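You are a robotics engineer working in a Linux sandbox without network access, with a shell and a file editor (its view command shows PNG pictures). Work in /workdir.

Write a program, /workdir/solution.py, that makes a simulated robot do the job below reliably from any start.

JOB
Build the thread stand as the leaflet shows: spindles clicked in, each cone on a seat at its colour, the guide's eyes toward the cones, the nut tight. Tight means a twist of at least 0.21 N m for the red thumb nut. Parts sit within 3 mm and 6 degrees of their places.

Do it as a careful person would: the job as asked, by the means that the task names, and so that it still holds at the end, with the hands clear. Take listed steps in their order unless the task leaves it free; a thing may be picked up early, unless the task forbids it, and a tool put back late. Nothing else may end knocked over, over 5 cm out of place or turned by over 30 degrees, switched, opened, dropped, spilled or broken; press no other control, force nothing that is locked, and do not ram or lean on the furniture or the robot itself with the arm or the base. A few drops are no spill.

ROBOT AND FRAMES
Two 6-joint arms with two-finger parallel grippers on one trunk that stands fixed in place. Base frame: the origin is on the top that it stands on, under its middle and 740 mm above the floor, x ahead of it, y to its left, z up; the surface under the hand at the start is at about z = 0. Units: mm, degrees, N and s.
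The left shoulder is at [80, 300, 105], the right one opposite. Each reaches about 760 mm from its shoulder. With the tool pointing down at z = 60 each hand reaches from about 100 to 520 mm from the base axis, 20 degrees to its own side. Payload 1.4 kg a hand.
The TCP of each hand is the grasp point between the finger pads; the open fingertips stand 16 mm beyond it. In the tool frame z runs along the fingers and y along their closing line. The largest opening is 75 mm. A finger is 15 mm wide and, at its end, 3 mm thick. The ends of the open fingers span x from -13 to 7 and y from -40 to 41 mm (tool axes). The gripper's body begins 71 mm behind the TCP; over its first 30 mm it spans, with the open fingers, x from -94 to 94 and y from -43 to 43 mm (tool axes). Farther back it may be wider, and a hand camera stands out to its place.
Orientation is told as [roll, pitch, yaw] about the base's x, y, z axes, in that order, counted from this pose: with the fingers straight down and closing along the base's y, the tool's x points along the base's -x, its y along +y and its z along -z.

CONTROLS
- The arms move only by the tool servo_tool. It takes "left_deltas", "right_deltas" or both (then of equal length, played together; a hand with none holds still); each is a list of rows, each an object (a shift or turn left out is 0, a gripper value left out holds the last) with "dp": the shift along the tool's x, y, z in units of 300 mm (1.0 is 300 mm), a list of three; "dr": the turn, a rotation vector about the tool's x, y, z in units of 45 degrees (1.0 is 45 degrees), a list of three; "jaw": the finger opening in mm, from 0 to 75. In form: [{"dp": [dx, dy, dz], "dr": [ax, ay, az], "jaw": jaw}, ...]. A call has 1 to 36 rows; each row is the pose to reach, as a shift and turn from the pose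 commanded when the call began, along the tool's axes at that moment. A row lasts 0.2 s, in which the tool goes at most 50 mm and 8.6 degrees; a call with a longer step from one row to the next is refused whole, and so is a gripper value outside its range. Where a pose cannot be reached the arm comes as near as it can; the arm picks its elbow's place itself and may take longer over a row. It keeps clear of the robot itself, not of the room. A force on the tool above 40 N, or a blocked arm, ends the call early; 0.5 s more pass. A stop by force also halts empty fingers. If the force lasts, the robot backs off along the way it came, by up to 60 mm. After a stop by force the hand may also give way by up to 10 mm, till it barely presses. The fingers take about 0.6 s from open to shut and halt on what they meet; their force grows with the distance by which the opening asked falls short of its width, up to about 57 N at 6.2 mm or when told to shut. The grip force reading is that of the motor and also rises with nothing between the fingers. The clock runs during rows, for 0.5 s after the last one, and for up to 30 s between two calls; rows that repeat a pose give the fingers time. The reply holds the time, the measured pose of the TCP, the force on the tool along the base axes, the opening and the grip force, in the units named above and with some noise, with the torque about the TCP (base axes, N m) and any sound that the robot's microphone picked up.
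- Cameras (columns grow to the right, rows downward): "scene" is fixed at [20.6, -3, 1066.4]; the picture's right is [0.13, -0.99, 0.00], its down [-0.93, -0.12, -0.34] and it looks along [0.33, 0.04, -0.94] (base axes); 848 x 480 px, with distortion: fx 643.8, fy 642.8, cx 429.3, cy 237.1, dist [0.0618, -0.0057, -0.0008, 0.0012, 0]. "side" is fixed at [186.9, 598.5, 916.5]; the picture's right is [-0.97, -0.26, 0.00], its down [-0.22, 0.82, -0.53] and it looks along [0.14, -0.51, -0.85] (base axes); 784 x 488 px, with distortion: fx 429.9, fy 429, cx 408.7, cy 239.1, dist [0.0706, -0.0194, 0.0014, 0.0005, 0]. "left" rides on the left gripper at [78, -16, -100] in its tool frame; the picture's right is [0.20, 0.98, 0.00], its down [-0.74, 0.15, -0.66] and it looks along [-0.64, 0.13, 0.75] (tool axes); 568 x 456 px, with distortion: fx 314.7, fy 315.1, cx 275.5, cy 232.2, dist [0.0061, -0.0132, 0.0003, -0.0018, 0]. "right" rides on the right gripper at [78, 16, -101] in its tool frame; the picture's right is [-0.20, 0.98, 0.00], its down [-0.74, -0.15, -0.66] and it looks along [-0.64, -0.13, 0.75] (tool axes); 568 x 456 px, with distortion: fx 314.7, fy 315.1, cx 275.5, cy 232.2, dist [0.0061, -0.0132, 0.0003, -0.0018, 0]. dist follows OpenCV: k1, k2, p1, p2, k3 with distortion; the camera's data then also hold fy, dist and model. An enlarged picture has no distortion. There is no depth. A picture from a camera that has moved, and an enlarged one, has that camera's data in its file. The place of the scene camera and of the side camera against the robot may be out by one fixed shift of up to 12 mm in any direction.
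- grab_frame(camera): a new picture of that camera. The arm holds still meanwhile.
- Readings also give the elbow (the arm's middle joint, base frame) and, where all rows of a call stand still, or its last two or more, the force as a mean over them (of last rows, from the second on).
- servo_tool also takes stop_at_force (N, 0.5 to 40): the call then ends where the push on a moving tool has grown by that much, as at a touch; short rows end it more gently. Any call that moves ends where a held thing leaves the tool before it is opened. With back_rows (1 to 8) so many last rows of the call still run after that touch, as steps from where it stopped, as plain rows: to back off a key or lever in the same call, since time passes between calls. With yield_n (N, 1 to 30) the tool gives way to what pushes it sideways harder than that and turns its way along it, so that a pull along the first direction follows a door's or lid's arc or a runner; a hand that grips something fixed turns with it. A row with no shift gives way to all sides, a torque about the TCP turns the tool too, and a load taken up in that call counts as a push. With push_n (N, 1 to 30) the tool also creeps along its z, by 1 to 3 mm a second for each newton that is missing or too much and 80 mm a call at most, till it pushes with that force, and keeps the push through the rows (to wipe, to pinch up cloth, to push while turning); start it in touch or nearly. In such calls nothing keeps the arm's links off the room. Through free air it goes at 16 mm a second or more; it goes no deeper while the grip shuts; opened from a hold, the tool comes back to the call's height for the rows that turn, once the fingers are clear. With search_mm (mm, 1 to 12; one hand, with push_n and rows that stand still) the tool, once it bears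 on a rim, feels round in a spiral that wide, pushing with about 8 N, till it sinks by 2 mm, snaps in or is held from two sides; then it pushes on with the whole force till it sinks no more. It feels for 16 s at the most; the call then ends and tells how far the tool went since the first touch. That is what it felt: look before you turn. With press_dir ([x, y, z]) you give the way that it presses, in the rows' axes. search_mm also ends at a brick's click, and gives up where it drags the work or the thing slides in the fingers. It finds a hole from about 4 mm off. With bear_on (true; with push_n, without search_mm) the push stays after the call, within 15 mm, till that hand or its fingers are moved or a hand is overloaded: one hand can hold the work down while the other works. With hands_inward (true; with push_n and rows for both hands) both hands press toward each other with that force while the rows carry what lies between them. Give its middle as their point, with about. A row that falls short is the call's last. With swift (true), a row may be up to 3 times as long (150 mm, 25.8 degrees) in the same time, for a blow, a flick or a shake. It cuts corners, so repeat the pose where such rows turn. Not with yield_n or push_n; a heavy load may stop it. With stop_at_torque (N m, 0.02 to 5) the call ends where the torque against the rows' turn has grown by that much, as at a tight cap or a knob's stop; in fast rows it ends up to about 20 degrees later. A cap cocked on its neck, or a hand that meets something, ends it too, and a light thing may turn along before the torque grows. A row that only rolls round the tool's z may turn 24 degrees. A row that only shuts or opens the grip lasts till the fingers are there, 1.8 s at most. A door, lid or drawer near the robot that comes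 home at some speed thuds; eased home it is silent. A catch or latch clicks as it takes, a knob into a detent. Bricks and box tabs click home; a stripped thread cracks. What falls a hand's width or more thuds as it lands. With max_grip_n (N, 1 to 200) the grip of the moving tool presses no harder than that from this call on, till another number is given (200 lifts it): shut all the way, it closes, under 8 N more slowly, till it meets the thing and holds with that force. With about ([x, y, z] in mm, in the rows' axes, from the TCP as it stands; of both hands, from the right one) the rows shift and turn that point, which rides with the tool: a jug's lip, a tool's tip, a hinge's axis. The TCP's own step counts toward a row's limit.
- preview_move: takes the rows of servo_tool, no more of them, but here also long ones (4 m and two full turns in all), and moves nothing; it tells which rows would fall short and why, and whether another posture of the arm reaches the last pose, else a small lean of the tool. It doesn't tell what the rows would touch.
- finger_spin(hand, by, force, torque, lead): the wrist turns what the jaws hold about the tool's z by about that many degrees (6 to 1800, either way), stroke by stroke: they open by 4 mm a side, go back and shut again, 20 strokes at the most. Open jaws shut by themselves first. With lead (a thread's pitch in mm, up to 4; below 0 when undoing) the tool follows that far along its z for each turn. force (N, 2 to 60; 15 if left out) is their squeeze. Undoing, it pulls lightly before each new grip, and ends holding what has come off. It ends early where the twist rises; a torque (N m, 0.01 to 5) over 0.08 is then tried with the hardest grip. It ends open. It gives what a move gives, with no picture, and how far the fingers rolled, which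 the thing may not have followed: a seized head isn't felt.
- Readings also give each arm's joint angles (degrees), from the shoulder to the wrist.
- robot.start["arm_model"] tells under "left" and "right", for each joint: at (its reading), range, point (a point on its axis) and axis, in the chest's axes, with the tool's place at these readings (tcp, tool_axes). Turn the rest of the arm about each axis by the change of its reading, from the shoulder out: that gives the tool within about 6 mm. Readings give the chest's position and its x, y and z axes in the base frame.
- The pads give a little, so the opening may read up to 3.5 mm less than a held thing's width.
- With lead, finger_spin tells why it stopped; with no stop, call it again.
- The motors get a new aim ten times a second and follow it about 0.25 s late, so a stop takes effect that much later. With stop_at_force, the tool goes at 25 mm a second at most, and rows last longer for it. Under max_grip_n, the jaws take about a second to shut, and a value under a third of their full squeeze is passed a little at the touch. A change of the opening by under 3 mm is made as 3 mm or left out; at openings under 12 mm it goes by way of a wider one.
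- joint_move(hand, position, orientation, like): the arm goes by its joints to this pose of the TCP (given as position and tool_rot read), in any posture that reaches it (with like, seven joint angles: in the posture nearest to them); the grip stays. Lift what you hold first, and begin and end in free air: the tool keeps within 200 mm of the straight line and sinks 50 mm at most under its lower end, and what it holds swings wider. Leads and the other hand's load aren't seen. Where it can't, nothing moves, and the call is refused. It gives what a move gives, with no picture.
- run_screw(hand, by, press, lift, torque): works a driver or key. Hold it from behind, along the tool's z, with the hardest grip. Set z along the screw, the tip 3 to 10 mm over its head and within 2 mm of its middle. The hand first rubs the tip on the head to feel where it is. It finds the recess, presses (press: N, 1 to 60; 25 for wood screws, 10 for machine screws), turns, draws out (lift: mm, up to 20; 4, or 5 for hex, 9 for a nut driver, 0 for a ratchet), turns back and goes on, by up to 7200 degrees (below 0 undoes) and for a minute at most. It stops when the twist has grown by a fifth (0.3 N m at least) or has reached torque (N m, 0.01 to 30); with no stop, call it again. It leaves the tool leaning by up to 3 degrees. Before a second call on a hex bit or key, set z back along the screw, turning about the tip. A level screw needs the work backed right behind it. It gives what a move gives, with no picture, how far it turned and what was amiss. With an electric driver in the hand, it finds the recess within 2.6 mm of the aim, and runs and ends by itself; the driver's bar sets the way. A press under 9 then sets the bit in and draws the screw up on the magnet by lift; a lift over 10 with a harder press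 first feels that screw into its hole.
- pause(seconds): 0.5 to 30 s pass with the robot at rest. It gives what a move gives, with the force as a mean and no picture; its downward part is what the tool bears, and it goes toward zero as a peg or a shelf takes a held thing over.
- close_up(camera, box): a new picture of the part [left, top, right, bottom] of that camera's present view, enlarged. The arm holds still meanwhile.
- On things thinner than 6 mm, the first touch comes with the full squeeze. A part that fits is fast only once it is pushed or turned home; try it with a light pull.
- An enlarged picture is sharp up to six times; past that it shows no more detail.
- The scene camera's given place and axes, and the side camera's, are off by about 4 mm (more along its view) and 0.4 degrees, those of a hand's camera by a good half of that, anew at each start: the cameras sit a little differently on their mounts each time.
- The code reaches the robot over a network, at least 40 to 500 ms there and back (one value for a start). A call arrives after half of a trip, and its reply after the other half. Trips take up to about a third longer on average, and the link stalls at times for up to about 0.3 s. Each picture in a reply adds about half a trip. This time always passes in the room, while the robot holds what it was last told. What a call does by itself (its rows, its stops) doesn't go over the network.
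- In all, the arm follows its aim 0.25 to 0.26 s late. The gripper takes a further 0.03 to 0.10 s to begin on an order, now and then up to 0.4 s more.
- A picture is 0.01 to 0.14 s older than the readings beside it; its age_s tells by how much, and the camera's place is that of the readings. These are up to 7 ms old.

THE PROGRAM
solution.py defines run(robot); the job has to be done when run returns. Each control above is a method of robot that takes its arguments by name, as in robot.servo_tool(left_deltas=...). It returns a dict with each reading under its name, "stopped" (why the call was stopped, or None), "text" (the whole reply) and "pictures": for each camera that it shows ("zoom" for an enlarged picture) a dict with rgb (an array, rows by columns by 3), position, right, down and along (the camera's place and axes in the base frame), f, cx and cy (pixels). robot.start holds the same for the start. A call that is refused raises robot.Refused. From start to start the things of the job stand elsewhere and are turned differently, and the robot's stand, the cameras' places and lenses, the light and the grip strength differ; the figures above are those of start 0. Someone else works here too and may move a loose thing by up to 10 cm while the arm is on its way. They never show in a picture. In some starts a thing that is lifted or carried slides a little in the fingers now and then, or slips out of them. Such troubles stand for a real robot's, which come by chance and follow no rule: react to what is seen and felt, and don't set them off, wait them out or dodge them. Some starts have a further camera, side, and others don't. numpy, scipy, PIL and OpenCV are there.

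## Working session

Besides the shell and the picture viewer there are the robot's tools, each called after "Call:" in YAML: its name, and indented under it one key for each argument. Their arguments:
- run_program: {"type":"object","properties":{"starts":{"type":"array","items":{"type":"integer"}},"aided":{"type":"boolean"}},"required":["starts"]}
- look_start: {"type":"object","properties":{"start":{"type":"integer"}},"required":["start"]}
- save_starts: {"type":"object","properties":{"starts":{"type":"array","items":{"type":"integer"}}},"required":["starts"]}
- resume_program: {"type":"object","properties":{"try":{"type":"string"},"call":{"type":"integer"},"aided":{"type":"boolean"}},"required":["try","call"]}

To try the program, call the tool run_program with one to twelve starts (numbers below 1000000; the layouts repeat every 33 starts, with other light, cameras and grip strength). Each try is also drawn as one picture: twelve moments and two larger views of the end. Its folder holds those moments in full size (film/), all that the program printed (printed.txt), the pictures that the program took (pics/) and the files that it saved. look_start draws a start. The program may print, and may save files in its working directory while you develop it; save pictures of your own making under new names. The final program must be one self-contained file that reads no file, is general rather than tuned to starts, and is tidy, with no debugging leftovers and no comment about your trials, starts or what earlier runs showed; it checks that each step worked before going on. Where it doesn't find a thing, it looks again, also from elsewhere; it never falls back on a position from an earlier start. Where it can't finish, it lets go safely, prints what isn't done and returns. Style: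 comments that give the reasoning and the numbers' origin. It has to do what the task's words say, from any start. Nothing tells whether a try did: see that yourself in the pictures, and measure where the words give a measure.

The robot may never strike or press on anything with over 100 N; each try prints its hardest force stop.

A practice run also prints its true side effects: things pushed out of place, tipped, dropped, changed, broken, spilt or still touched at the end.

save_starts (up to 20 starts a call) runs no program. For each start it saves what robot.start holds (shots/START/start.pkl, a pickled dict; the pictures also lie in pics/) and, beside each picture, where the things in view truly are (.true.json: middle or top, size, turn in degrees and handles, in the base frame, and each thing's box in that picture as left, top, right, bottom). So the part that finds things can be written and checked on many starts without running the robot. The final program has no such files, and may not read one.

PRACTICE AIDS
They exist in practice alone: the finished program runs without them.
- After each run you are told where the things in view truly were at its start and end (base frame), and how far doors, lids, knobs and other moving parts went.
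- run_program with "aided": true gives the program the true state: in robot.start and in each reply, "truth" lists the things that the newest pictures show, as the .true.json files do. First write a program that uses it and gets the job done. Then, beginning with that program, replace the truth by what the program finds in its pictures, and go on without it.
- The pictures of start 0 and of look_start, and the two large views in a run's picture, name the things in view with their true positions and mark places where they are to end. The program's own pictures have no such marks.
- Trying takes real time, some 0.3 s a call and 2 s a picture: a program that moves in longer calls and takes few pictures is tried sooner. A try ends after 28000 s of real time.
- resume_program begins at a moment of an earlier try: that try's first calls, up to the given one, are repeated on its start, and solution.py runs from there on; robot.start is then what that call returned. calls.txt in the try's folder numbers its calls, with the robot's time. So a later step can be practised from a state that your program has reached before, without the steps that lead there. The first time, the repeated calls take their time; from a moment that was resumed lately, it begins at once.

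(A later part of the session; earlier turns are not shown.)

```bash
cd /workdir; cat src/88_mending.py
```

```text
# ----------------------------------------------------------------------------------------------
# Mending: finding again what has been moved or dropped.
# ----------------------------------------------------------------------------------------------
SHOWS = {BASE: "white", SEAT: "grey", NUT: "red", SPINDLE: "thin", MAST: "thin", BAR: "black"}
PLAIN_TOP = Shape([box((-170, 170), (-46, 50), (PLATE_TOP - 1, PLATE_TOP))])


def tint_of(thing):
    return SHOWS.get(thing.shape, thing.name.split()[0])


def tumbles(thing):
    """Poses in which a dropped thing may come to rest, on the table or on the base: upright, or
    leaning on something no higher than a cone. The steps move its ends by about 10 mm."""
    step, round_part = min(1200 / thing.size(), 30), thing.shape not in (BAR, MAST)
    tilts = (*RESTS[thing.shape][1:], *np.arange(step, 90 if thing.shape is BAR else 181, step))
    rests = [T for T in (resting(thing.shape, tilt) for tilt in tilts) if apply(T, thing.shape.corners)[:, 2].max() < 110]
    poses = np.vstack([KEYED if round_part else yaws(step), *(yaws(step) @ T for T in rests)])
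    return np.vstack([poses, shift(PLATE_TOP * UP) @ poses])


def find_nearby(views, thing, known):
    """A thing may be where it was after all, or have dropped straight down and stayed upright."""
    trials = [(T, (4,)) for T in (thing.T, *thing.haunts)]
    trials += [(level(*thing.T[:2, 3], z, yaw_of(thing.T)), (24, 6)) for z in (0, PLATE_TOP + 1)]
    best, merit = None, 0.58
    for T, reaches in trials:
        match = thing.at(T)
        edges = confirm(views, match, known, reaches)
        note("likely", [match], float(edges))
        if edges > merit and match.support > 0.55 and match.seen > 40:
            best, merit = match, edges + 0.05
    return best


def look_alikes(thing):
    """Colour tells neither which end of a rod is which, nor on which face a square one lies."""
    upended = [shift(0, 0, thing.shape.high[2] * k) @ turn(1, k * np.pi) for k in (0, 1)]
    return {BAR: bar_rolls(0, 90, -90), SPINDLE: upended, NUT: upended,
            MAST: [T @ roll for T in upended for roll in yaws(45, 90)]}.get(thing.shape, KEYED)


def find_anywhere(cell, views, area, thing, known):
    """The best match for a thing in an area, in any way that it can lie."""
    if thing.shape is BASE:
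        return Survey(views, cell.tables, *area).find(thing.name, BASE, "white", yaws(3, 180), known, END_FOR_END)
    # What looks alike is left out. For bright steel, that is all but the base's plain top.
    tint = tint_of(thing)
    for view in views:
        if tint == "thin":
            view.ignore([known[0], *(arm.body()[-1] for arm in cell.arms)])
            view.ignore([Thing("top", PLAIN_TOP, known[0].T)], 0)
        view.ignore([other for other in known[1:] if tint in ("thin", tint_of(other))])
    match = Survey(views, cell.tables, *area).find(thing.name, thing.shape, tint, tumbles(thing), known,
                                                   look_alikes(thing), True)
    return match and examine(cell, match, known)


def examine(cell, match, known):
    """Enlarged pictures from two sides tell whether a match is true, and which way round it lies."""
    middle, views, points = match.middle(), [], apply(match.T, match.shape.corners[::5])
    arm = min(cell.arms, key=lambda arm: np.linalg.norm(middle - arm.foot[:3, 3]) + 300 * bool(arm.held))
    postures = cell.outlooks(arm, middle, (200, 450), (35, 80))
    sides = unit((arm.frames(postures)[-1] @ arm.lens_mount())[:, :3, 3] - middle)
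    for _ in range(2):
        costs = sum(8 * sides @ unit(view.camera.T[:3, 3] - middle) for view in views)
        if cell.go_and_look(arm, postures, points, known, costs):
            views.append(cell.view(arm, middle, match.size() + 30))
    if not views:
        return match
    ways = [match.at(match.T @ variant) for variant in look_alikes(match)]
    for way in ways:
        confirm(views, way, known, (6, 3), True)
    best = max(ways, key=lambda way: way.support)
    note("examined", ways)
    note("best", views, [best])
    return best if best.support > MATCH else None


def refind(cell, thing):
    """Looks for a thing round its last place, then all over the table."""
    riders = [other for other in cell.things if other.site] if thing.shape is BASE else []
    known = cell.standing(thing, *riders)
    here, span = thing.middle()[:2], 130 + thing.size() / 2
    cell.things.remove(thing) if thing.shape is not BASE else None
    cell.unknown = [Thing("somewhere", Shape([box((-span, span), (-span, span), (0, 105))]), shift(*here, 0))]
    try:
        for area in ((here - span, here + span), TABLE):
            views = look_over(cell, *area, 4 if area is not TABLE else 3)
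            found = views and (find_nearby(views, thing, known) or find_anywhere(cell, views, area, thing, known))
            if found:
                break
        else:
            raise Trouble(f"the {thing.name} is nowhere to be seen")
    finally:
        cell.unknown = []
        cell.things.append(thing) if thing.shape is not BASE else None
    note("REFOUND", views[:4], [found], twist_between(thing.T, found.T)[3:])
    if np.linalg.norm((found.T - thing.T)[:3, 3]) > 6:
        thing.site = None
    if not thing.site:
        thing.T = found.T
    for rider in sorted(riders, key=lambda rider: rider.site.target is not thing):
        rider.T = rider.site.target.T @ rider.site.pose


def back_off(cell, arm):
    """Gets a hand out of whatever it touches: a loaded one upward, an empty one along its axis."""
    if arm.held:
        if clearance([arm.held.at(arm.held.T[None])], cell.standing() + cell.fixtures)[0] < 20:
            lift(cell, arm, 20)
    elif cell.room(arm, arm.q[None])[0] < 15:
        arm.jaws(min(arm.gape() + GAPE, 75))
        T = arm.tcp()
        arm.glide(T @ shift(0, 0, -free_length(arm, T, -T[:3, 2], 50)), 10)


def mend(cell):
    for arm in cell.arms:
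        back_off(cell, arm)
    for thing in cell.things[:]:
        if thing.lost and thing in cell.standing():
            for arm in cell.arms:
                if not arm.held:
                    arm.jaws(75)
            refind(cell, thing)
        thing.lost = False


def persist(cell, step, *arguments):
    """Does a step and mends what goes wrong. Each new attempt is planned a little differently."""
    for attempt in range(9):
        cell.whim = min(attempt / 2, 2.5)
        try:
            if attempt:
                mend(cell)
            return step(cell, *arguments)
        # A fit to a picture that shows next to nothing may fail in its arithmetic.
        except (Trouble, ValueError) as trouble:
            print(f"Trouble: {trouble}.")
            note("TROUBLE", trouble, traceback.format_exc()[-600:])
            last = trouble
    raise Trouble(last)


def stand_down(cell):
    """Puts down what the hands hold, and takes them out of the way."""
    for arm in cell.arms:
        with contextlib.suppress(Trouble):
            back_off(cell, arm)
        for T in itertools.islice(free_spots(cell, arm.held, cell.standing()), 40) if arm.held else ():
            for tilt in RESTS[arm.held.shape] if arm.held else ():
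                with contextlib.suppress(Trouble):
                    if arm.held:
                        set_down(cell, arm, T @ resting(arm.held.shape, tilt))
    for arm in cell.arms + cell.arms:
        with contextlib.suppress(Trouble):
            cell.park(arm)
```

```bash
cd /workdir; cat src/30_vision.py src/55_finding.py
```

```text
# ----------------------------------------------------------------------------------------------
# Vision: shapes are laid over the pictures and moved till their edges meet the pictures' edges.
# ----------------------------------------------------------------------------------------------
MATCH = 0.42  # the least share of an outline on edges; chance gives up to a third, a sharp picture 0.9


def camera_pose(picture):
    axes = np.stack([picture["right"], picture["down"], picture["along"]], 1)
    return pose(Rotation.from_matrix(axes).as_rotvec(), picture["position"])


class Lens:
    def __init__(self, picture):
        self.focal = np.array([picture["f"], picture.get("fy", picture["f"])])
        # cx and cy count from the picture's corner, array indices from the first pixel's middle.
        self.centre = np.array([picture["cx"], picture["cy"]]) - 0.5
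        self.dist = picture.get("dist", np.zeros(5))
        self.size = np.array(picture["rgb"].shape[1::-1])

    def project(self, local):
        depth = np.maximum(local[..., 2], 1e-3)
        x, y = np.clip(local[..., 0] / depth, -3, 3), np.clip(local[..., 1] / depth, -3, 3)
        k1, k2, p1, p2 = self.dist[:4]
        r2 = np.minimum(x * x + y * y, 2.5)
        gain = 1 + k1 * r2 + k2 * r2 * r2
        return np.stack([x * gain + 2 * p1 * x * y + p2 * (r2 + 2 * x * x),
                         y * gain + p1 * (r2 + 2 * y * y) + 2 * p2 * x * y], -1) * self.focal + self.centre

    def holds(self, pixels, border=3):
        return ((pixels > border) & (pixels < self.size - 1 - border)).all(-1)


class View:
    """A picture, its camera (a Thing without shape), and the things that may block the sight."""

    def __init__(self, picture, camera, blockers=()):
        self.lens, self.camera, self.blockers = Lens(picture), camera, list(blockers)
        self.image = cv2.GaussianBlur(picture["rgb"].astype(np.float32), (0, 0), 0.7)
        self.maps, self.ignored = {}, np.zeros(self.image.shape[:2], np.uint8)

    def project(self, points):
        T = self.camera.T
        return self.lens.project((points - T[:3, 3]) @ T[:3, :3])

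    def scale(self, point):
        """Pixels to the mm at this point."""
        T = self.camera.T
        return self.lens.focal[0] / max((point - T[:3, 3]) @ T[:3, 2], 30)

    def sample(self, pixels, image=None):
        pixels = pixels.astype(np.float32)
        return cv2.remap(self.image if image is None else image, pixels[..., 0], pixels[..., 1],
                         cv2.INTER_LINEAR, borderMode=cv2.BORDER_REPLICATE)

    def sees(self, points, others=()):
        pixels = self.project(points)
        seen = self.lens.holds(pixels) & (apply(inv(self.camera.T), points)[:, 2] > 0)
        seen[seen] = self.ignored[tuple(pixels[seen].astype(int).T[::-1])] == 0
        seen[seen] = ~hidden(points[seen], self.camera.T[:3, 3], [*self.blockers, *others])
        return seen

    def ignore(self, things, ignored=1):
        """Leaves out the pixels that show these things, and three more all round."""
        for thing in things:
            for solid in thing.shape.solids:
                hull = cv2.convexHull(self.project(apply(thing.T, solid.corners)).astype(np.int32))
                cv2.fillConvexPoly(self.ignored, hull, ignored)
                cv2.polylines(self.ignored, [hull], True, ignored, 7)

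    def outline(self, thing, others=(), whole=False):
        """The thing's visible edge samples: points, pixels, outward normals and inner colours."""
        rows = thing.shape.edges(apply(inv(thing.T), self.camera.T[:3, 3]))
        if not whole:
            rows = rows[self.sees(apply(thing.T, rows[:, :3]), [o for o in others if o is not thing])]
        points = apply(thing.T, rows[:, :3])
        pixels = self.project(points)
        along, outward = (self.project(apply(thing.T, rows[:, :3] + 0.2 * rows[:, k:k + 3])) - pixels
                          for k in (3, 6))
        normals = unit(along)[:, ::-1] * (-1, 1)
        breadth = (normals * outward).sum(1) / (0.2 * self.scale(thing.middle()))
        # A face that is seen edge-on does not show its colour.
        keep = whole | (np.abs(breadth) > 0.18) | ~rows[:, 9:].any(1)
        return points[keep], pixels[keep], (normals * np.sign(breadth + 1e-9)[:, None])[keep], rows[keep, 9:]

    def find_edges(self, pixels, normals, colours, reach):
        """For each sample, how many pixels outward its edge lies; NaN where there is none."""
        steps = np.arange(-reach - 1, reach + 1.01, 0.5)
        rays = pixels[:, None] + normals[:, None] * steps[:, None]
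        sideways = (normals[:, ::-1] * (-1, 1))[:, None]
        profile = sum(self.sample(rays + sideways * k) for k in (-1.5, 0, 1.5)) / 3
        fall = profile[:, :-2] - profile[:, 2:]
        strength = np.where(colours.any(1)[:, None], np.einsum("nsc,nc->ns", fall, colours),
                            np.linalg.norm(fall, axis=2) / 3 ** 0.5)
        before, here, after = strength[:, :-2], strength[:, 1:-1], strength[:, 2:]
        steps = steps[2:-2]
        # 2.5 grey levels to the pixel stand clear of the cameras' grain.
        merit = ((here >= after) & (here > before) & (here > 2.5)) * np.sqrt(np.abs(here))
        merit = merit * np.exp(-(steps / reach) ** 2)
        pick = np.arange(len(pixels)), merit.argmax(1)
        bend = np.minimum(before[pick] - 2 * here[pick] + after[pick], -1e-6)
        offset = steps[pick[1]] + 0.25 * (before[pick] - after[pick]) / bend
        return np.where(merit[pick] > 0, offset, np.nan)

    def edge_maps(self, slack):
        """For eight directions: is there such an edge within slack pixels (0 to 1)?"""
        if slack not in self.maps:
            smooth = cv2.GaussianBlur(self.image, (0, 0), 1.0)
            gx, gy = (cv2.Sobel(smooth, cv2.CV_32F, i, 1 - i) / 8 for i in (1, 0))
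            total = np.sqrt((gx * gx + gy * gy).mean(2)) + 1e-6
            disc = cv2.getStructuringElement(cv2.MORPH_ELLIPSE, (2 * slack + 1,) * 2)
            maps = []
            for a in np.arange(8) * np.pi / 8:
                across = np.sqrt(((gx * float(np.cos(a)) + gy * float(np.sin(a))) ** 2).mean(2))
                found = (across / total) ** 8 * across ** 2 / (across ** 2 + 2.5 ** 2)
                maps.append(cv2.GaussianBlur(cv2.dilate(found, disc), (0, 0), 0.5 + slack / 2))
            self.maps[slack] = np.array(maps, np.float16)
        return self.maps[slack]


def hidden(points, eye, things):
    """Which points lie behind one of the things, with 1.5 mm to spare round their outlines."""
    result = np.zeros(len(points), bool)
    rays = unit(eye - points)
    for thing in things:
        offset = thing.middle() - eye
        near = np.flatnonzero(~result & (offset @ offset - (rays @ offset) ** 2 < (thing.size() / 2 + 3) ** 2))
        if len(near):
            # The rays start a little off the points, so that a thing does not hide what stands on it.
            back = inv(thing.T)
            result[near] = (thing.shape.hides(apply(back, points[near] + 6 * rays[near]), apply(back, eye), 1.5)
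                            | (thing.shape.gap(apply(back, points[near] + 2 * rays[near])) < -0.5))
    return result


def sweep(views, thing, turns, reach, step, others=(), axes=np.eye(3)[:2]):
    """Moves a thing to the best of many poses: each of the turns (poses in the thing's frame),
    shifted by up to reach along the axes. Returns the share of its outline that found edges."""
    ticks = np.arange(-(reach // step), reach // step + 1) * step
    shifts = np.array(list(itertools.product(ticks, repeat=len(axes)))) @ np.asarray(axes)
    best = (-1.0, thing.T)
    for T in [thing.T @ change for change in turns]:
        total, count = np.zeros(len(shifts)), 0
        for view in views:
            points, _, normals, _ = view.outline(thing.at(T), [o for o in others if o is not thing])
            keep = slice(None, None, len(points) // 120 + 1)
            points, normals = points[keep], normals[keep]
            if len(points) < 10:
                continue
            maps = view.edge_maps(int(np.ceil(0.5 * step * view.scale(points.mean(0)))))
            bins = np.round(np.arctan2(normals[:, 1], normals[:, 0]) / np.pi * 8).astype(int) % 8
            pixels = view.project(points + shifts[:, None])
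            u, v = np.moveaxis(np.clip(pixels + 0.5, 0, view.lens.size - 1).astype(int), -1, 0)
            total += np.where(view.lens.holds(pixels), maps[bins, v, u], 0.25).sum(1, float)
            count += len(points)
        # Where the edges leave a choice, as along a bar, the smaller shift wins.
        scores = total / max(count, 1) - 0.02 * (shifts ** 2).sum(1) / reach ** 2
        if scores.max() > best[0]:
            best = (scores.max(), shift(shifts[scores.argmax()]) @ T)
    thing.T = best[1]
    return best[0]


def home_in(views, thing, reach, others):
    """Sweeps a thing that lies on the table by up to reach mm, and a long one through as much
    of a turn at its ends. The bar's long edges fit anywhere along it, so that way is tried farther."""
    angles = np.arange(-3, 4) * 0.5 * reach / thing.size() if thing.size() > 90 else [0]
    sweep(views, thing, inv(thing.T) @ [nudged(thing.T, np.r_[UP * angle, 0, 0, 0]) for angle in angles],
          reach, max(reach / 6, 1), others)
    if thing.shape is BAR:
        sweep(views, thing, KEYED, 8 * reach, 2, others, [unit(thing.T[:3, 0] * (1, 1, 0))])


def across_sight(view, point):
    """Two directions square to the line of sight."""
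    ray = unit(point - view.camera.T[:3, 3])
    first = unit(np.cross(view.camera.T[:3, 1], ray))
    return np.array([first, np.cross(ray, first)])


def align(views, things, point, reach, others):
    """Finds each thing in each picture by itself, then shifts things and cameras to agree."""
    free = [t for t in (*things, *(view.camera for view in views)) if t.cov is not None]
    H, g = block_diag(*(inv(t.cov[3:, 3:]) for t in free)), np.zeros(3 * len(free))
    for view, thing in itertools.product(views, things):
        trial, across = thing.at(thing.T), across_sight(view, point)
        rest = [t for t in (*things, *others) if t is not thing]
        if len(view.outline(thing, rest)[0]) > 25 and sweep([view], trial, KEYED, reach, 0.7, rest, across) > 0.4:
            J = np.hstack([across * ((t is thing) - (t is view.camera)) for t in free])
            H += J.T @ J / 0.5 ** 2
            g += J.T @ across @ (trial.T - thing.T)[:3, 3] / 0.5 ** 2
    for t, step in zip(free, np.linalg.solve(H, g).reshape(-1, 3)):
        t.T = shift(step) @ t.T


def fit(views, things, reach=2.5, others=(), priors=None):
    """Moves the things and cameras that have a covariance till the edges agree.

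    reach is how far off (mm) they may be at first. priors gives the poses that the covariances
    refer to, where these differ from the present ones. Each thing gets its support (the share of
    its visible samples that lie on an edge) and seen (their number); all get a posterior."""
    free = [t for t in dict.fromkeys([*things, *(v.camera for v in views)]) if t.cov is not None]
    slot = {t: slice(6 * i, 6 * i + 6) for i, t in enumerate(free)}
    prior = {t: (priors or {}).get(t, t.T) for t in free}
    size = 6 * len(free) + len(views)
    bloom = np.zeros(len(views))  # a camera's blur widens bright things by a part of a pixel
    for share in (1, 0.7, 0.45, 0.3, 0.15, 0):
        matches = []
        for k, view in enumerate(views):
            for thing in things:
                points, pixels, normals, colours = view.outline(thing, [*things, *others])
                if len(points):
                    scale = view.scale(points.mean(0))
                    span = max(share * reach * scale, 1.5 + 0.15 * scale)
                    offsets = view.find_edges(pixels, normals, colours, span)
                    matches.append((k, thing, apply(inv(thing.T), points), normals,
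                                    (pixels * normals).sum(1) + offsets, colours.sum(1), span, scale))
        for _ in range(3):
            H, g = np.zeros((size, size)), np.zeros(size)
            H[6 * len(free):, 6 * len(free):] = np.eye(len(views)) / 0.3 ** 2
            g[6 * len(free):] = bloom / 0.3 ** 2
            for t in free:
                H[slot[t], slot[t]] = inv(t.cov)
                g[slot[t]] = inv(t.cov) @ twist_between(prior[t], t.T)
            tally = {thing: np.zeros(2) for thing in things}
            for k, thing, local, normals, goal, polarity, span, scale in matches:
                view, points = views[k], apply(thing.T, local)
                miss = (view.project(points) * normals).sum(1) + bloom[k] * polarity - goal
                miss, found = np.nan_to_num(miss), np.isfinite(miss)
                tally[thing] += (found & (np.abs(miss) < 0.8 + 0.15 * scale)).sum(), len(miss)
                eye, axes = view.camera.T[:3, 3], view.camera.T[:3, :3]
                seen = (points - eye) @ axes
                pull = np.c_[normals, -(normals * seen[:, :2]).sum(1) / seen[:, 2]] @ axes.T
                pull *= view.lens.focal[0] / seen[:, 2:]
                J = np.zeros((len(points), size))
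                J[:, 6 * len(free) + k] = polarity
                for t, sign in ((thing, 1), (view.camera, -1)):
                    if t in slot:
                        J[:, slot[t]] = sign * np.c_[np.cross(points - t.T[:3, 3], pull), pull]
                # Neighbouring samples err alike, so each counts for less than its 0.2 px scatter.
                weight = found / (1 + (miss / (0.3 * span)) ** 2) ** 2 / (0.6 + 0.15 * scale) ** 2
                H += J.T @ (J * weight[:, None])
                g += J.T @ (miss * weight)
            step = -np.linalg.solve(H, g)
            for t in free:
                t.T = nudged(t.T, step[slot[t]])
            bloom += step[6 * len(free):]
    for thing in things:
        thing.seen = int(tally[thing][0])
        thing.support = tally[thing][0] / max(tally[thing][1], 1)
    for t in free:
        t.posterior = inv(H)[slot[t], slot[t]]


# ----------------------------------------------------------------------------------------------
# Finding. Colour tells roughly where a thing may be, and its edges then confirm and place it.
# ----------------------------------------------------------------------------------------------
# A tint is a colour's logarithm: green, red over green and blue over green, each less the table's
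# in the same camera. That takes out the light's and the camera's cast.
TINTS = {"table": (0, 0, 0), "shade": (-0.6, 0.02, 0), "white": (0.52, 0.23, 0.07), "grey": (-0.08, 0.18, 0.14),
         "black": (-0.8, 0.19, 0.08), "wood": (-0.12, 0.42, -0.2), "red": (-0.7, 1.25, 0),
         "teal": (0.1, -0.25, 0.04), "pink": (-0.2, 0.59, 0.15), "purple": (-0.84, 0.53, 0.73),
         "yellow": (-0.07, 0.33, -0.8)}
THREADS = ("teal", "pink", "purple", "yellow", "black")
LAYERS = (2, 10, 18, 28, 50, 80, 140, 220)
GRID = 4.0


def logs(rgb):
    r, g, b = np.moveaxis(np.log(np.maximum(rgb, 0) + 4), -1, 0)
    return np.stack([g, r - g, b - g], -1)


def table_colours(views):
    """For each camera, the middle colour of the work area, most of which is bare table."""
    points = np.array([(x, y, 0.0) for x in range(150, 520, 12) for y in range(-500, 500, 12)])
    samples = collections.defaultdict(list)
    for view in views:
        samples[view.camera.name].append(logs(view.sample(view.project(points)[None])[0])[view.sees(points)])
    return {name: np.median(np.vstack(rows), 0) for name, rows in samples.items()}


def tint_gaps(colours, names=TINTS):
    """How unlike each of the named tints the colours are. Brightness counts less, as shading moves it."""
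    return np.linalg.norm((colours[..., None, :] - [TINTS[name] for name in names]) * (0.3, 1, 1), axis=-1)


def tint_picture(view, table):
    """The number of the nearest tint for each pixel."""
    colours = logs(view.image) - table
    bare = np.abs(colours[..., 1:]).max(-1) < 0.05
    if bare.mean() > 0.05:
        colours[..., 0] -= np.median(colours[bare, 0])
    return tint_gaps(colours).argmin(-1).astype(np.uint8)


def thin_picture(view):
    """Where something thin stands out from what lies behind it, as bright steel does in any colour."""
    behind = cv2.medianBlur(np.clip(view.image, 0, 255).astype(np.uint8), 31)
    stands_out = np.abs(np.log((view.image + 4) / (behind + 4.0))).max(-1) > 0.1
    return cv2.morphologyEx(stands_out.astype(np.uint8), cv2.MORPH_CLOSE, np.ones((5, 5), np.uint8))


def yaws(step, span=360):
    return turn(2, np.arange(0, span, step) * DEG)


def look_over(cell, low, high, times):
    """Takes pictures from above till each point of an area that a hand can reach is in so many."""
    points = np.array([(x, y, 10.0) for x in np.arange(low[0], high[0], 25) for y in np.arange(low[1], high[1], 25)])
    reaches = np.array([np.linalg.norm(points - arm.foot[:3, 3], axis=1) for arm in cell.arms])
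    lacking = times * ((reaches.min(0) > 80) & (reaches.min(0) < 640) & (np.linalg.norm(points, axis=1) > 110))
    views = []
    for arm, reach in zip(cell.arms, reaches):
        mine = (reach <= reaches.min(0)) | bool(cell.other(arm).held)
        if not (lacking * mine).any():
            continue
        postures = np.vstack([cell.outlooks(arm, target, (300, 560), (50, 88), count=1000)
                              for target in cell.random.choice(points[lacking * mine > 0], 40)])
        postures = np.array(list(itertools.islice(cell.free(arm, cell.random.permutation(postures)), 300)))
        covers = np.array([cell.sight(arm, q, points, cell.standing(), 680) for q in postures])
        while len(postures):
            gains = covers @ (np.maximum(lacking, 0) * mine)
            k = np.argmax(gains / (2 + np.abs(postures - arm.q).max(1)))
            if gains[k] < 4 + 0.008 * len(points):
                break
            rows = cell.route(arm, postures[k], tries=6)
            if rows is not None:
                arm.follow(rows)
                views.append(cell.view(arm))
                views[-1].blockers += [each.held.at(each.held.T) for each in cell.arms if each.held]
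                lacking = lacking - covers[k]
            covers[k] = False
        cell.park(arm)
    cell.tables = table_colours(views) | cell.tables
    return views


def confirm(views, thing, known, reaches, tumbled=False):
    """Fits a thing that lies about right to the edges. Returns the share of them that it found.
    A thing that has tumbled may lie at any slant and height."""
    views = [view for view in views if len(view.outline(thing, known)[0]) > 20]
    for reach in reaches:
        if tumbled:
            middle, angle = shift(apply(inv(thing.T), thing.middle())), 1.5 * reach / thing.size()
            tips = [middle @ pose(np.multiply(axis, angle)) @ inv(middle) for axis in
                    itertools.product((0, -1, 1), (0, -1, 1), (0, -1, 1) if thing.shape is BAR else (0,))]
            sweep(views, thing, tips, reach, reach / 3, known, np.eye(3))
        else:
            home_in(views, thing, reach, known)
    thing.cov = spread(thing.T, (5, 5, 20 * (thing.shape in (MAST, BAR)) + 0.01), (5, 5, 5)) if tumbled else lying(thing)
    for _ in range(2):
        fit(views, [thing], 4, known)
    lay_on_table(thing)
    return sweep(views, thing.at(thing.T), KEYED, 1, 2, known)


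class Survey:
    """For points in layers over an area, the share of the pictures that show each tint there.
    Inside a thing, all of them show its tint."""

    def __init__(self, views, tables, low, high):
        self.views = views
        self.points = np.stack(np.meshgrid(LAYERS, *(np.arange(a, b, GRID) for a, b in zip(low, high)),
                                           indexing="ij"), -1)[..., [1, 2, 0]]
        counts = np.zeros((len(TINTS) + 1, *self.points.shape[:3]), np.float32)
        coarse = self.points[:, ::3, ::3]
        for view in views:
            seen = view.sees(coarse.reshape(-1, 3)).reshape(coarse.shape[:3]).repeat(3, 1).repeat(3, 2)
            cells = np.nonzero(seen[:, 1:counts.shape[2], 1:counts.shape[3]])
            u, v = np.clip(view.project(self.points[cells]) + 0.5, 0, view.lens.size - 1).astype(int).T
            heeded = 1 - view.ignored[v, u]
            counts[(tint_picture(view, tables[view.camera.name])[v, u], *cells)] += heeded
            counts[(-1, *cells)] += heeded * thin_picture(view)[v, u]
        self.shares = dict(zip((*TINTS, "thin"), counts / (counts[:-1].sum(0) + 0.3)))

    def places(self, shape, tints, poses, known):
        """Scores and poses, best first, at which the shape is filled with its tint and its foot is
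        not ringed by it. The poses tell how it may lie; they are shifted all over the area."""
        share = sum(self.shares[tint] for tint in tints.split())
        for thing in known:
            near = np.linalg.norm(self.points - thing.middle(), axis=-1) < thing.size() / 2 + 6
            near[near] = thing.shape.gap(apply(inv(thing.T), self.points[near])) < 4
            share[near] = 0
        half = int(np.linalg.norm(shape.corners, axis=1).max() / GRID) + 6
        plane = np.moveaxis(np.mgrid[-half:half + 1, -half:half + 1, :1] * GRID, 0, -1)[:, :, 0]
        scores = np.zeros((len(poses), *share.shape[1:]), np.float32)
        for score, T in zip(scores, poses):
            gaps = np.array([shape.gap(apply(inv(T), plane + UP * z)) for z in LAYERS])
            inside = gaps <= 0
            around = (gaps > 8) & (gaps < 20) & (inside.any((1, 2)).cumsum() == 1)[:, None, None]
            for layer, kernel in zip(share, inside / inside.sum() - around / around.sum()):
                if kernel.any():
                    score += cv2.filter2D(layer, -1, kernel.astype(np.float32), borderType=cv2.BORDER_CONSTANT)
        best, which = scores.max(0), scores.argmax(0)
        peaks = np.argwhere((best == cv2.dilate(best, np.ones((half // 2 + 1,) * 2, np.uint8))) & (best > 0.15))
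        return sorted(((best[i, j], shift(*self.points[0, i, j, :2], 0) @ poses[which[i, j]]) for i, j in peaks),
                      key=lambda place: -place[0])

    def find(self, name, shape, tint, poses, known, variants=KEYED, tumbled=False):
        """The best match for a thing, or None. Variants are turns that its colour cannot tell apart."""
        best, merit = None, 0
        # The leaflet's white merges with the wall's, so its colour places it poorly.
        reaches = (60, 20) if shape is LEAFLET else (12, 6, 3) if tumbled else (8 + Thing(name, shape, None).size() / 30,)
        for colour, T in self.places(shape, tint, poses, known)[:5]:
            for variant in variants if colour + 1.5 > merit else ():
                thing = Thing(name, shape, T @ variant)
                edges = confirm(self.views, thing, known, reaches, tumbled)
                note("candidate", [thing], float(colour), float(edges))
                if edges > MATCH and thing.seen > 20 and colour + 2 * edges > merit:
                    best = thing
                    merit = best.merit = colour + 2 * edges
        return best


def lying(thing):
    """How a thing may differ from where it was found. Only the bar may lie off the table top."""
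    cov = spread(np.eye(4), (0.01, 0.01, 3), (6, 6, 0.2))
    if thing.shape is BAR:
        cov += spread(thing.T, (1, 4, 4), (0, 0, 0)) + spread(np.eye(4), (0, 0, 0), (0, 0, 7))
    return cov


def lay_on_table(thing):
    thing.T = shift(-UP * min(apply(thing.T, thing.shape.corners)[:, 2].min(), 0)) @ thing.T


TABLE, WORK_AREA = ((40, -720), (800, 720)), ((110, -680), (640, 680))
END_FOR_END = turn(2, [0, np.pi])


def bar_rolls(*degrees):
    return [shift(5.8 * UP) @ flip @ turn(0, roll * DEG) @ shift(-5.8 * UP) for roll in degrees for flip in END_FOR_END]


def find_rack(survey, known):
    """The rack with the five spindles and the mast, which stand in it 42 mm apart. They tell it
    from the bar's wooden rest. Bright steel mirrors the table, so only its edges show."""
    known, best, merit = list(known), [], 0.3
    for _ in range(2):
        rack = survey.find("rack", RACK, "wood", yaws(4, 180), known)
        if not rack:
            break
        known.append(rack)
        for T in rack.T @ END_FOR_END:
            load = [Thing("mast", MAST, T @ shift(105, 0, 7)),
                    *(Thing("spindle", SPINDLE, T @ shift(x, 0, 9)) for x in range(-105, 64, 42))]
            # The mast shows by what rises above the spindles.
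            low = Thing("spindles", Shape([box((90, 120), (-15, 15), (0, 110))]), T)
            score = np.average([sweep(survey.views, part.at(part.T), KEYED, 3, 1.5, known + [low] * (part is load[0]))
                                for part in load], weights=(3, 1, 1, 1, 1, 1))
            note("rack end", float(score))
            if score > merit:
                best, merit = [rack, *load], score
    return best


def first_look(cell):
    """The base, to calibrate on, and the rack, whose mast is the one tall part. They are sought in
    one picture at a time, as the cameras' places do not agree yet."""
    fixed = [cell.view(name) for name in cell.fixed]
    cell.tables = table_colours(fixed)
    base, load = None, []
    for views in (lambda: fixed, lambda: look_over(cell, *WORK_AREA, 2)):
        for view in views():
            survey = Survey([view], cell.tables, *TABLE)
            if not base or base.support < 0.7 or base.seen < 150:
                base = survey.find("base", BASE, "white", yaws(4, 180), [], END_FOR_END)
            load = load or find_rack(survey, [])
            if load and base and base.support >= 0.7 and base.seen >= 150:
                return base, load[0]
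    raise Trouble("the base and the rack are not to be seen")


def find_all(cell, views):
    """All that the pictures show, the base first. Large things come first, as they hide others."""
    survey, known = Survey(views, cell.tables, *TABLE), cell.things[:1]

    def seek(name, shape, tint, poses, variants=KEYED):
        known.extend(filter(None, [survey.find(name, shape, tint, poses, known, variants)]))

    seek("leaflet", LEAFLET, "white", turn(2, np.arange(-130, -49, 4) * DEG))
    known += find_rack(survey, known)
    seek("bar", BAR, "black", shift(7 * UP) @ yaws(3, 180), bar_rolls(0, -90))
    seek("rest", REST, "wood", yaws(4, 180))
    for tint in THREADS:
        seek(f"{tint} cone", CONE, tint, KEYED)
    for _ in HOLES:
        seek("seat", SEAT, "grey", KEYED)
    seek("nut", NUT, "red", KEYED)
    # What stands on the table sets the cameras right, and these then give the bar's height.
    loose = [thing for thing in known[1:] if thing.cov is not None]
    for view in views:
        view.camera.cov = spread(view.camera.T, [0.3] * 3, [2.5] * 3)
    for thing in loose:
        thing.cov = lying(thing)
    fit(views, [known[0].at(known[0].T), *loose], 4, [thing for thing in known[1:] if thing not in loose])
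    for thing in loose:
        lay_on_table(thing)
    return known


def read_marks(cell, views):
    """The thread colour that belongs at each hole, from the marks on the base's front edge."""
    base, gaps = cell.things[0], []
    for x, _ in HOLES:
        points = apply(base.T, [(x + along, -55.5, PLATE_TOP) for along in (-8, 0, 8)])
        colours = [logs(view.sample(view.project(points)[None])[0]) - cell.tables[view.camera.name]
                   for view in views if view.sees(points, cell.things[1:]).all()]
        if not colours:
            return None
        gaps.append(tint_gaps(np.median(np.vstack(colours), 0), THREADS))
    note("marks", np.array(gaps).round(2).tolist())
    return [THREADS[k] for k in linear_sum_assignment(gaps)[1]]
```

```bash
cd /workdir; cat src/90_job.py; cat src/60_calibrate.py; cat dev/st.py
```

```text
# ----------------------------------------------------------------------------------------------
# The job, in the leaflet's order.
# ----------------------------------------------------------------------------------------------
KIT = {BASE: 1, SPINDLE: 5, SEAT: 5, CONE: 5, MAST: 1, BAR: 1, NUT: 1, LEAFLET: 1}


def get_ready(cell):
    """Calibrates the arms and finds all things. Returns the colours of the five places."""
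    cell.things, cell.unknown = [], [canopy(205, True)]
    for arm in cell.arms:
        cell.park(arm)
    base, rack = first_look(cell)
    guess, sightings = base.T, {arm: [] for arm in cell.arms}
    cell.things = [base]
    # Till the survey, the hands keep above the cones, and higher still while they may be 3 cm off.
    mast_room = Thing("rack", Shape([box((-170, 170), (-55, 55), (0, 205))]), rack.T)
    cell.unknown = [canopy(125, True), mast_room]
    calibrate(cell, base, sightings, guess, 4, (240, 450), (30, 88))
    cell.unknown = [canopy(105, True), mast_room]
    calibrate(cell, base, sightings, guess, 5, (180, 330), (25, 88))
    views = []
    for _ in range(3):
        views += look_over(cell, *WORK_AREA, 2)
        things = find_all(cell, views)
        missing = collections.Counter(KIT) - collections.Counter(thing.shape for thing in things)
        note("found", len(views), things)
        if not missing:
            cell.things, cell.unknown = things, []
            colours = read_marks(cell, views)
            if colours:
                return colours
    raise Trouble("some parts are not to be seen")


def of_shape(cell, shape):
    return [thing for thing in cell.things if thing.shape is shape]


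def leaflet_steps(cell, colours):
    """Each step is a list of places, each with the parts that may go there. The heights follow
    from the parts' sizes: holes and socket end 6.5 mm above the table, a seat rests on a
    spindle's collar, and the 12 mm bar on the mast's shoulder."""
    base, (mast,) = cell.things[0], of_shape(cell, MAST)
    spindle_top = 6.5 + SPINDLE.high[2]
    cones = {thing.name: thing for thing in of_shape(cell, CONE)}
    return {
        "spindles": [(Site(base, shift(*hole, 6.5), PIN), of_shape(cell, SPINDLE)) for hole in HOLES],
        "seats": [(Site(base, shift(*hole, 21), spindle_top - 21), of_shape(cell, SEAT)) for hole in HOLES],
        "cones": [(Site(base, shift(*hole, 25), spindle_top - 25), [cones[f"{colour} cone"]])
                  for hole, colour in zip(HOLES, colours)],
        "mast": [(Site(base, shift(*SOCKET, 6.5), SOCKET_TOP - 6.5), [mast])],
        "bar": [(Site(mast, shift(0, 0, SHOULDER), MAST_TOP - SHOULDER), of_shape(cell, BAR))],
        "nut": [(Site(mast, shift(0, 0, SHOULDER + 12), MAST_TOP - SHOULDER - 12), of_shape(cell, NUT))],
    }


def stage_nut(cell, steps):
    """A nut that the finished stand would put out of reach is moved while it can be."""
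    finished, poses = [], {cell.things[0]: cell.things[0].T}
    for site, parts in itertools.chain(*list(steps.values())[2:]):
        poses[parts[0]] = poses[site.target] @ site.pose
        finished.append(parts[0].at(poses[parts[0]]))
    *finished, goal = finished
    later = finished + [thing for thing in cell.things if thing.shape not in KINDS]
    (site, (nut,)), = steps["nut"]
    cost = plan(cell, nut, goal.T, rise_for(nut, site), later, 1).cost
    if cost > AWKWARD or nut not in cell.standing():
        better, first, spot = plan_relay(cell, nut, goal.T, rise_for(nut, site), later)
        note("PLAN stage nut", cost, better, spot if spot is None else spot[:2, 3])
        if first.moves and (better < cost + 2 or nut not in cell.standing()):
            set_down(cell, take_up(cell, nut, first.moves), spot)
    if nut not in cell.standing():
        raise Trouble("there is no place to put the nut down")


def fetch(cell, part, site):
    """Gets a part into a grip that suits its site, if need be by way of the table or the other
    hand. Returns the arm that has it."""
    goal, rise = site.target.T @ site.pose, rise_for(part, site)
    meeting.cache_clear()
    best = plan(cell, part, goal, rise)
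    if best.cost > AWKWARD:
        cost, first, spot = plan_relay(cell, part, goal, rise)
        note("PLAN relay", part.name, best.cost, cost, [move.arm.name for move in first.moves], spot if spot is None else spot[:2, 3])
        if cost + 2 < best.cost:
            set_down(cell, take_up(cell, part, first.moves), spot)
            best = plan(cell, part, goal, rise)
    if not best.moves:
        raise Trouble(f"no grip takes the {part.name} to its place")
    note("PLAN", part.name, best.cost, [(move.arm.name, move.grip.width, round(np.arccos(-move.grip.pose[2, 2]) / DEG)) for move in best.moves])
    return take_up(cell, part, best.moves)


def next_choice(cell, places):
    """The part and the place to do next. The places farthest from the robot come first, so that
    the hand need not reach over finished work, and what is hard to take waits till it has room.
    But the spindle beside the mast stays hard to take, so it gets the first choice of holes."""
    mast, = of_shape(cell, MAST)
    options = sorted(((k, part) for k, (_, parts) in enumerate(places) for part in parts if not part.site),
                     key=lambda option: -np.linalg.norm((cell.things[0].T @ places[option[0]][0].pose)[:2, 3]))
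    beside = [(k, part) for k, part in options if part.shape is SPINDLE and np.linalg.norm((part.T - mast.T)[:2, 3]) < 55]
    for choices in (beside, options) if options[1:] else ():
        best = (AWKWARD, None)
        for k, part in choices[:15]:
            site = places[k][0]
            cost = plan(cell, part, site.target.T @ site.pose, rise_for(part, site), longest=1).cost
            if cost < best[0]:
                best = (cost, (k, part))
            if cost < 3.5:
                break
        if best[1]:
            return best[1]
    return options[0]


def fit_part(cell, part, site):
    if not part.site:
        install(cell, fetch(cell, part, site), site)
        checkpoint(cell, part.name)
    if part.shape is NUT:
        screw_down(cell, part, *of_shape(cell, BAR))


def build(cell, steps, undone):
    for name in undone[:]:
        if name not in ("bar", "nut"):
            persist(cell, stage_nut, steps)
        while places := [(site, parts) for site, parts in steps[name] if not any(part.site is site for part in parts)]:
            cell.whim = 0
            k, part = next_choice(cell, places)
            persist(cell, fit_part, part, places[k][0])
        undone.remove(name)


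def run(robot):
    cell, undone = Cell(robot), ["spindles", "seats", "cones", "mast", "bar", "nut"]
    try:
        persist(cell, rise_from_start)
        build(cell, leaflet_steps(cell, persist(cell, get_ready)), undone)
        print("The thread stand is built.")
    except Trouble as trouble:
        print(f"Giving up, as {trouble}. Not done: {', '.join(undone)}.")
    finally:
        stand_down(cell)


# ----------------------------------------------------------------------------------------------
# Calibration. Each arm looks at the stand's base from several postures. The base's edges tell
# where the camera truly was, and the arm's model is fitted to that.
# ----------------------------------------------------------------------------------------------
def rise_from_start(cell):
    """Straight up, tipping outward as the wrist needs it, and then to the parking places."""
    for arm in cell.arms:
        arm.take_up_command()
        arm.glide(shift(*arm.tcp()[:2, 3], 290) @ tool_turn(arm.q[0], 35 * DEG), 35)
        cell.park(arm)


def sight_base(cell, arm, base, doubt):
    """One picture's measure of the base, which may appear up to doubt mm off its place."""
    view = cell.view(arm)
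    seen = base.at(base.T)
    if doubt > 4:
        sweep([view], seen, turn(2, np.arange(-6, 6.1, 1.5) * DEG * doubt / 50), doubt, doubt / 10)
    for reach in (max(doubt / 6, 4), 3):
        seen.cov = spread(seen.T, (4, 4, 3), (10, 10, 15))
        fit([view], [seen], reach, cell.things[1:])
    note("base sighting", arm.name, [view], [seen], twist_between(base.T, seen.T))
    if seen.support < 0.6 or seen.seen < 120:
        return None
    # The model itself is good to about 0.08 degrees and 0.35 mm.
    cov = seen.posterior + spread(seen.T, [0.08] * 3, [0.35] * 3)
    return arm.q, arm.way, inv(view.camera.T) @ seen.T, np.linalg.cholesky(inv(cov)).T


def fit_model(sightings, base, guess):
    """Fits the errors of the arms, and the base's place on the table. Returns the misfits."""
    arms = [arm for arm in sightings if sightings[arm]]
    data = {arm: [np.array(column) for column in zip(*sightings[arm])] for arm in arms}

    def unpack(x):
        T = nudged(guess, np.array([0, 0, DEG * x[2], 10 * x[0], 10 * x[1], 0]))
        return T, ERRORS[:, 0] + ERRORS[:, 1] * x[3:].reshape(len(arms), -1)

    def misfit(x):
        T, errors = unpack(x)
        parts = []
        for arm, e in zip(arms, errors):
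            q, way, seen, weight = data[arm]
            twists = twist_between(T, arm.frames(q, way, e)[-1] @ arm.lens_mount(e) @ seen)
            parts.append(np.einsum("nij,nj->ni", weight, twists).ravel())
        return np.concatenate([*parts, x])

    start = np.concatenate([np.zeros(3), *((arm.errors - ERRORS[:, 0]) / ERRORS[:, 1] for arm in arms)])
    result = least_squares(misfit, start, loss="soft_l1", f_scale=3, max_nfev=25)
    base.T, errors = unpack(result.x)
    for arm, e in zip(arms, errors):
        arm.errors = e
    return np.linalg.norm(result.fun[:-len(start)].reshape(-1, 6), axis=1)


def calibrate(cell, base, sightings, guess, count, distance, elevation):
    """Takes count more sightings with each arm, from postures unlike those so far."""
    marks = BASE.creases[::8, :3]
    for arm in cell.arms:
        postures = cell.outlooks(arm, base.middle(), distance, elevation, count=40000)[:800]
        visited, wanted = [entry[0] for entry in sightings[arm]], len(sightings[arm]) + count
        for _ in range(2 * count):
            novelty = np.min([np.linalg.norm(postures - q, axis=1) for q in visited or [arm.q]], 0)
            if len(sightings[arm]) == wanted or not cell.go_and_look(
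                    arm, postures, apply(base.T, marks), cell.things[1:], -3 * novelty * bool(visited), 0.7):
                break
            visited.append(arm.q)
            sighting = sight_base(cell, arm, base, (50, 40, 30, 20, 12)[min(len(sightings[arm]), 4)])
            if sighting:
                sightings[arm].append(sighting)
                note("model", arm.name, arm.q / DEG, fit_model(sightings, base, guess)[-1])
        if len(sightings[arm]) < wanted - 2:
            raise Trouble(f"the {arm.name} camera does not show the base clearly")
        cell.park(arm)
"""Offline access to the states and pictures of full runs."""
import sys; sys.path.insert(0,'/workdir/dev')
from off import *
import re
def module(): 
    m=build('xlib.py'); m.DRAW[0]=False; return m
def states(run): return sorted(int(re.findall(r'state_(\d+)',f)[0]) for f in glob.glob(f'/workdir/runs/{run}/state_*.pkl'))
def cell_at(m,run,n,first=None):
    R=Replay(run); R.start=[e for e in R.log if e.get('n',1e9)<=n and 'left_position' in e['reply']][-1]['reply']
    c=m.load_state(R,run,n,first); R.i=[i for i,e in enumerate(R.log) if e.get('n')==n][0]+1; return c
def views_of(m,run,only=None):
    st=pickle.load(open(f'/workdir/runs/{run}/state_{states(run)[0]}.pkl','rb'))
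    return run_views(m,run,[a['errors'] for a in st['arms']],only)[1]
```

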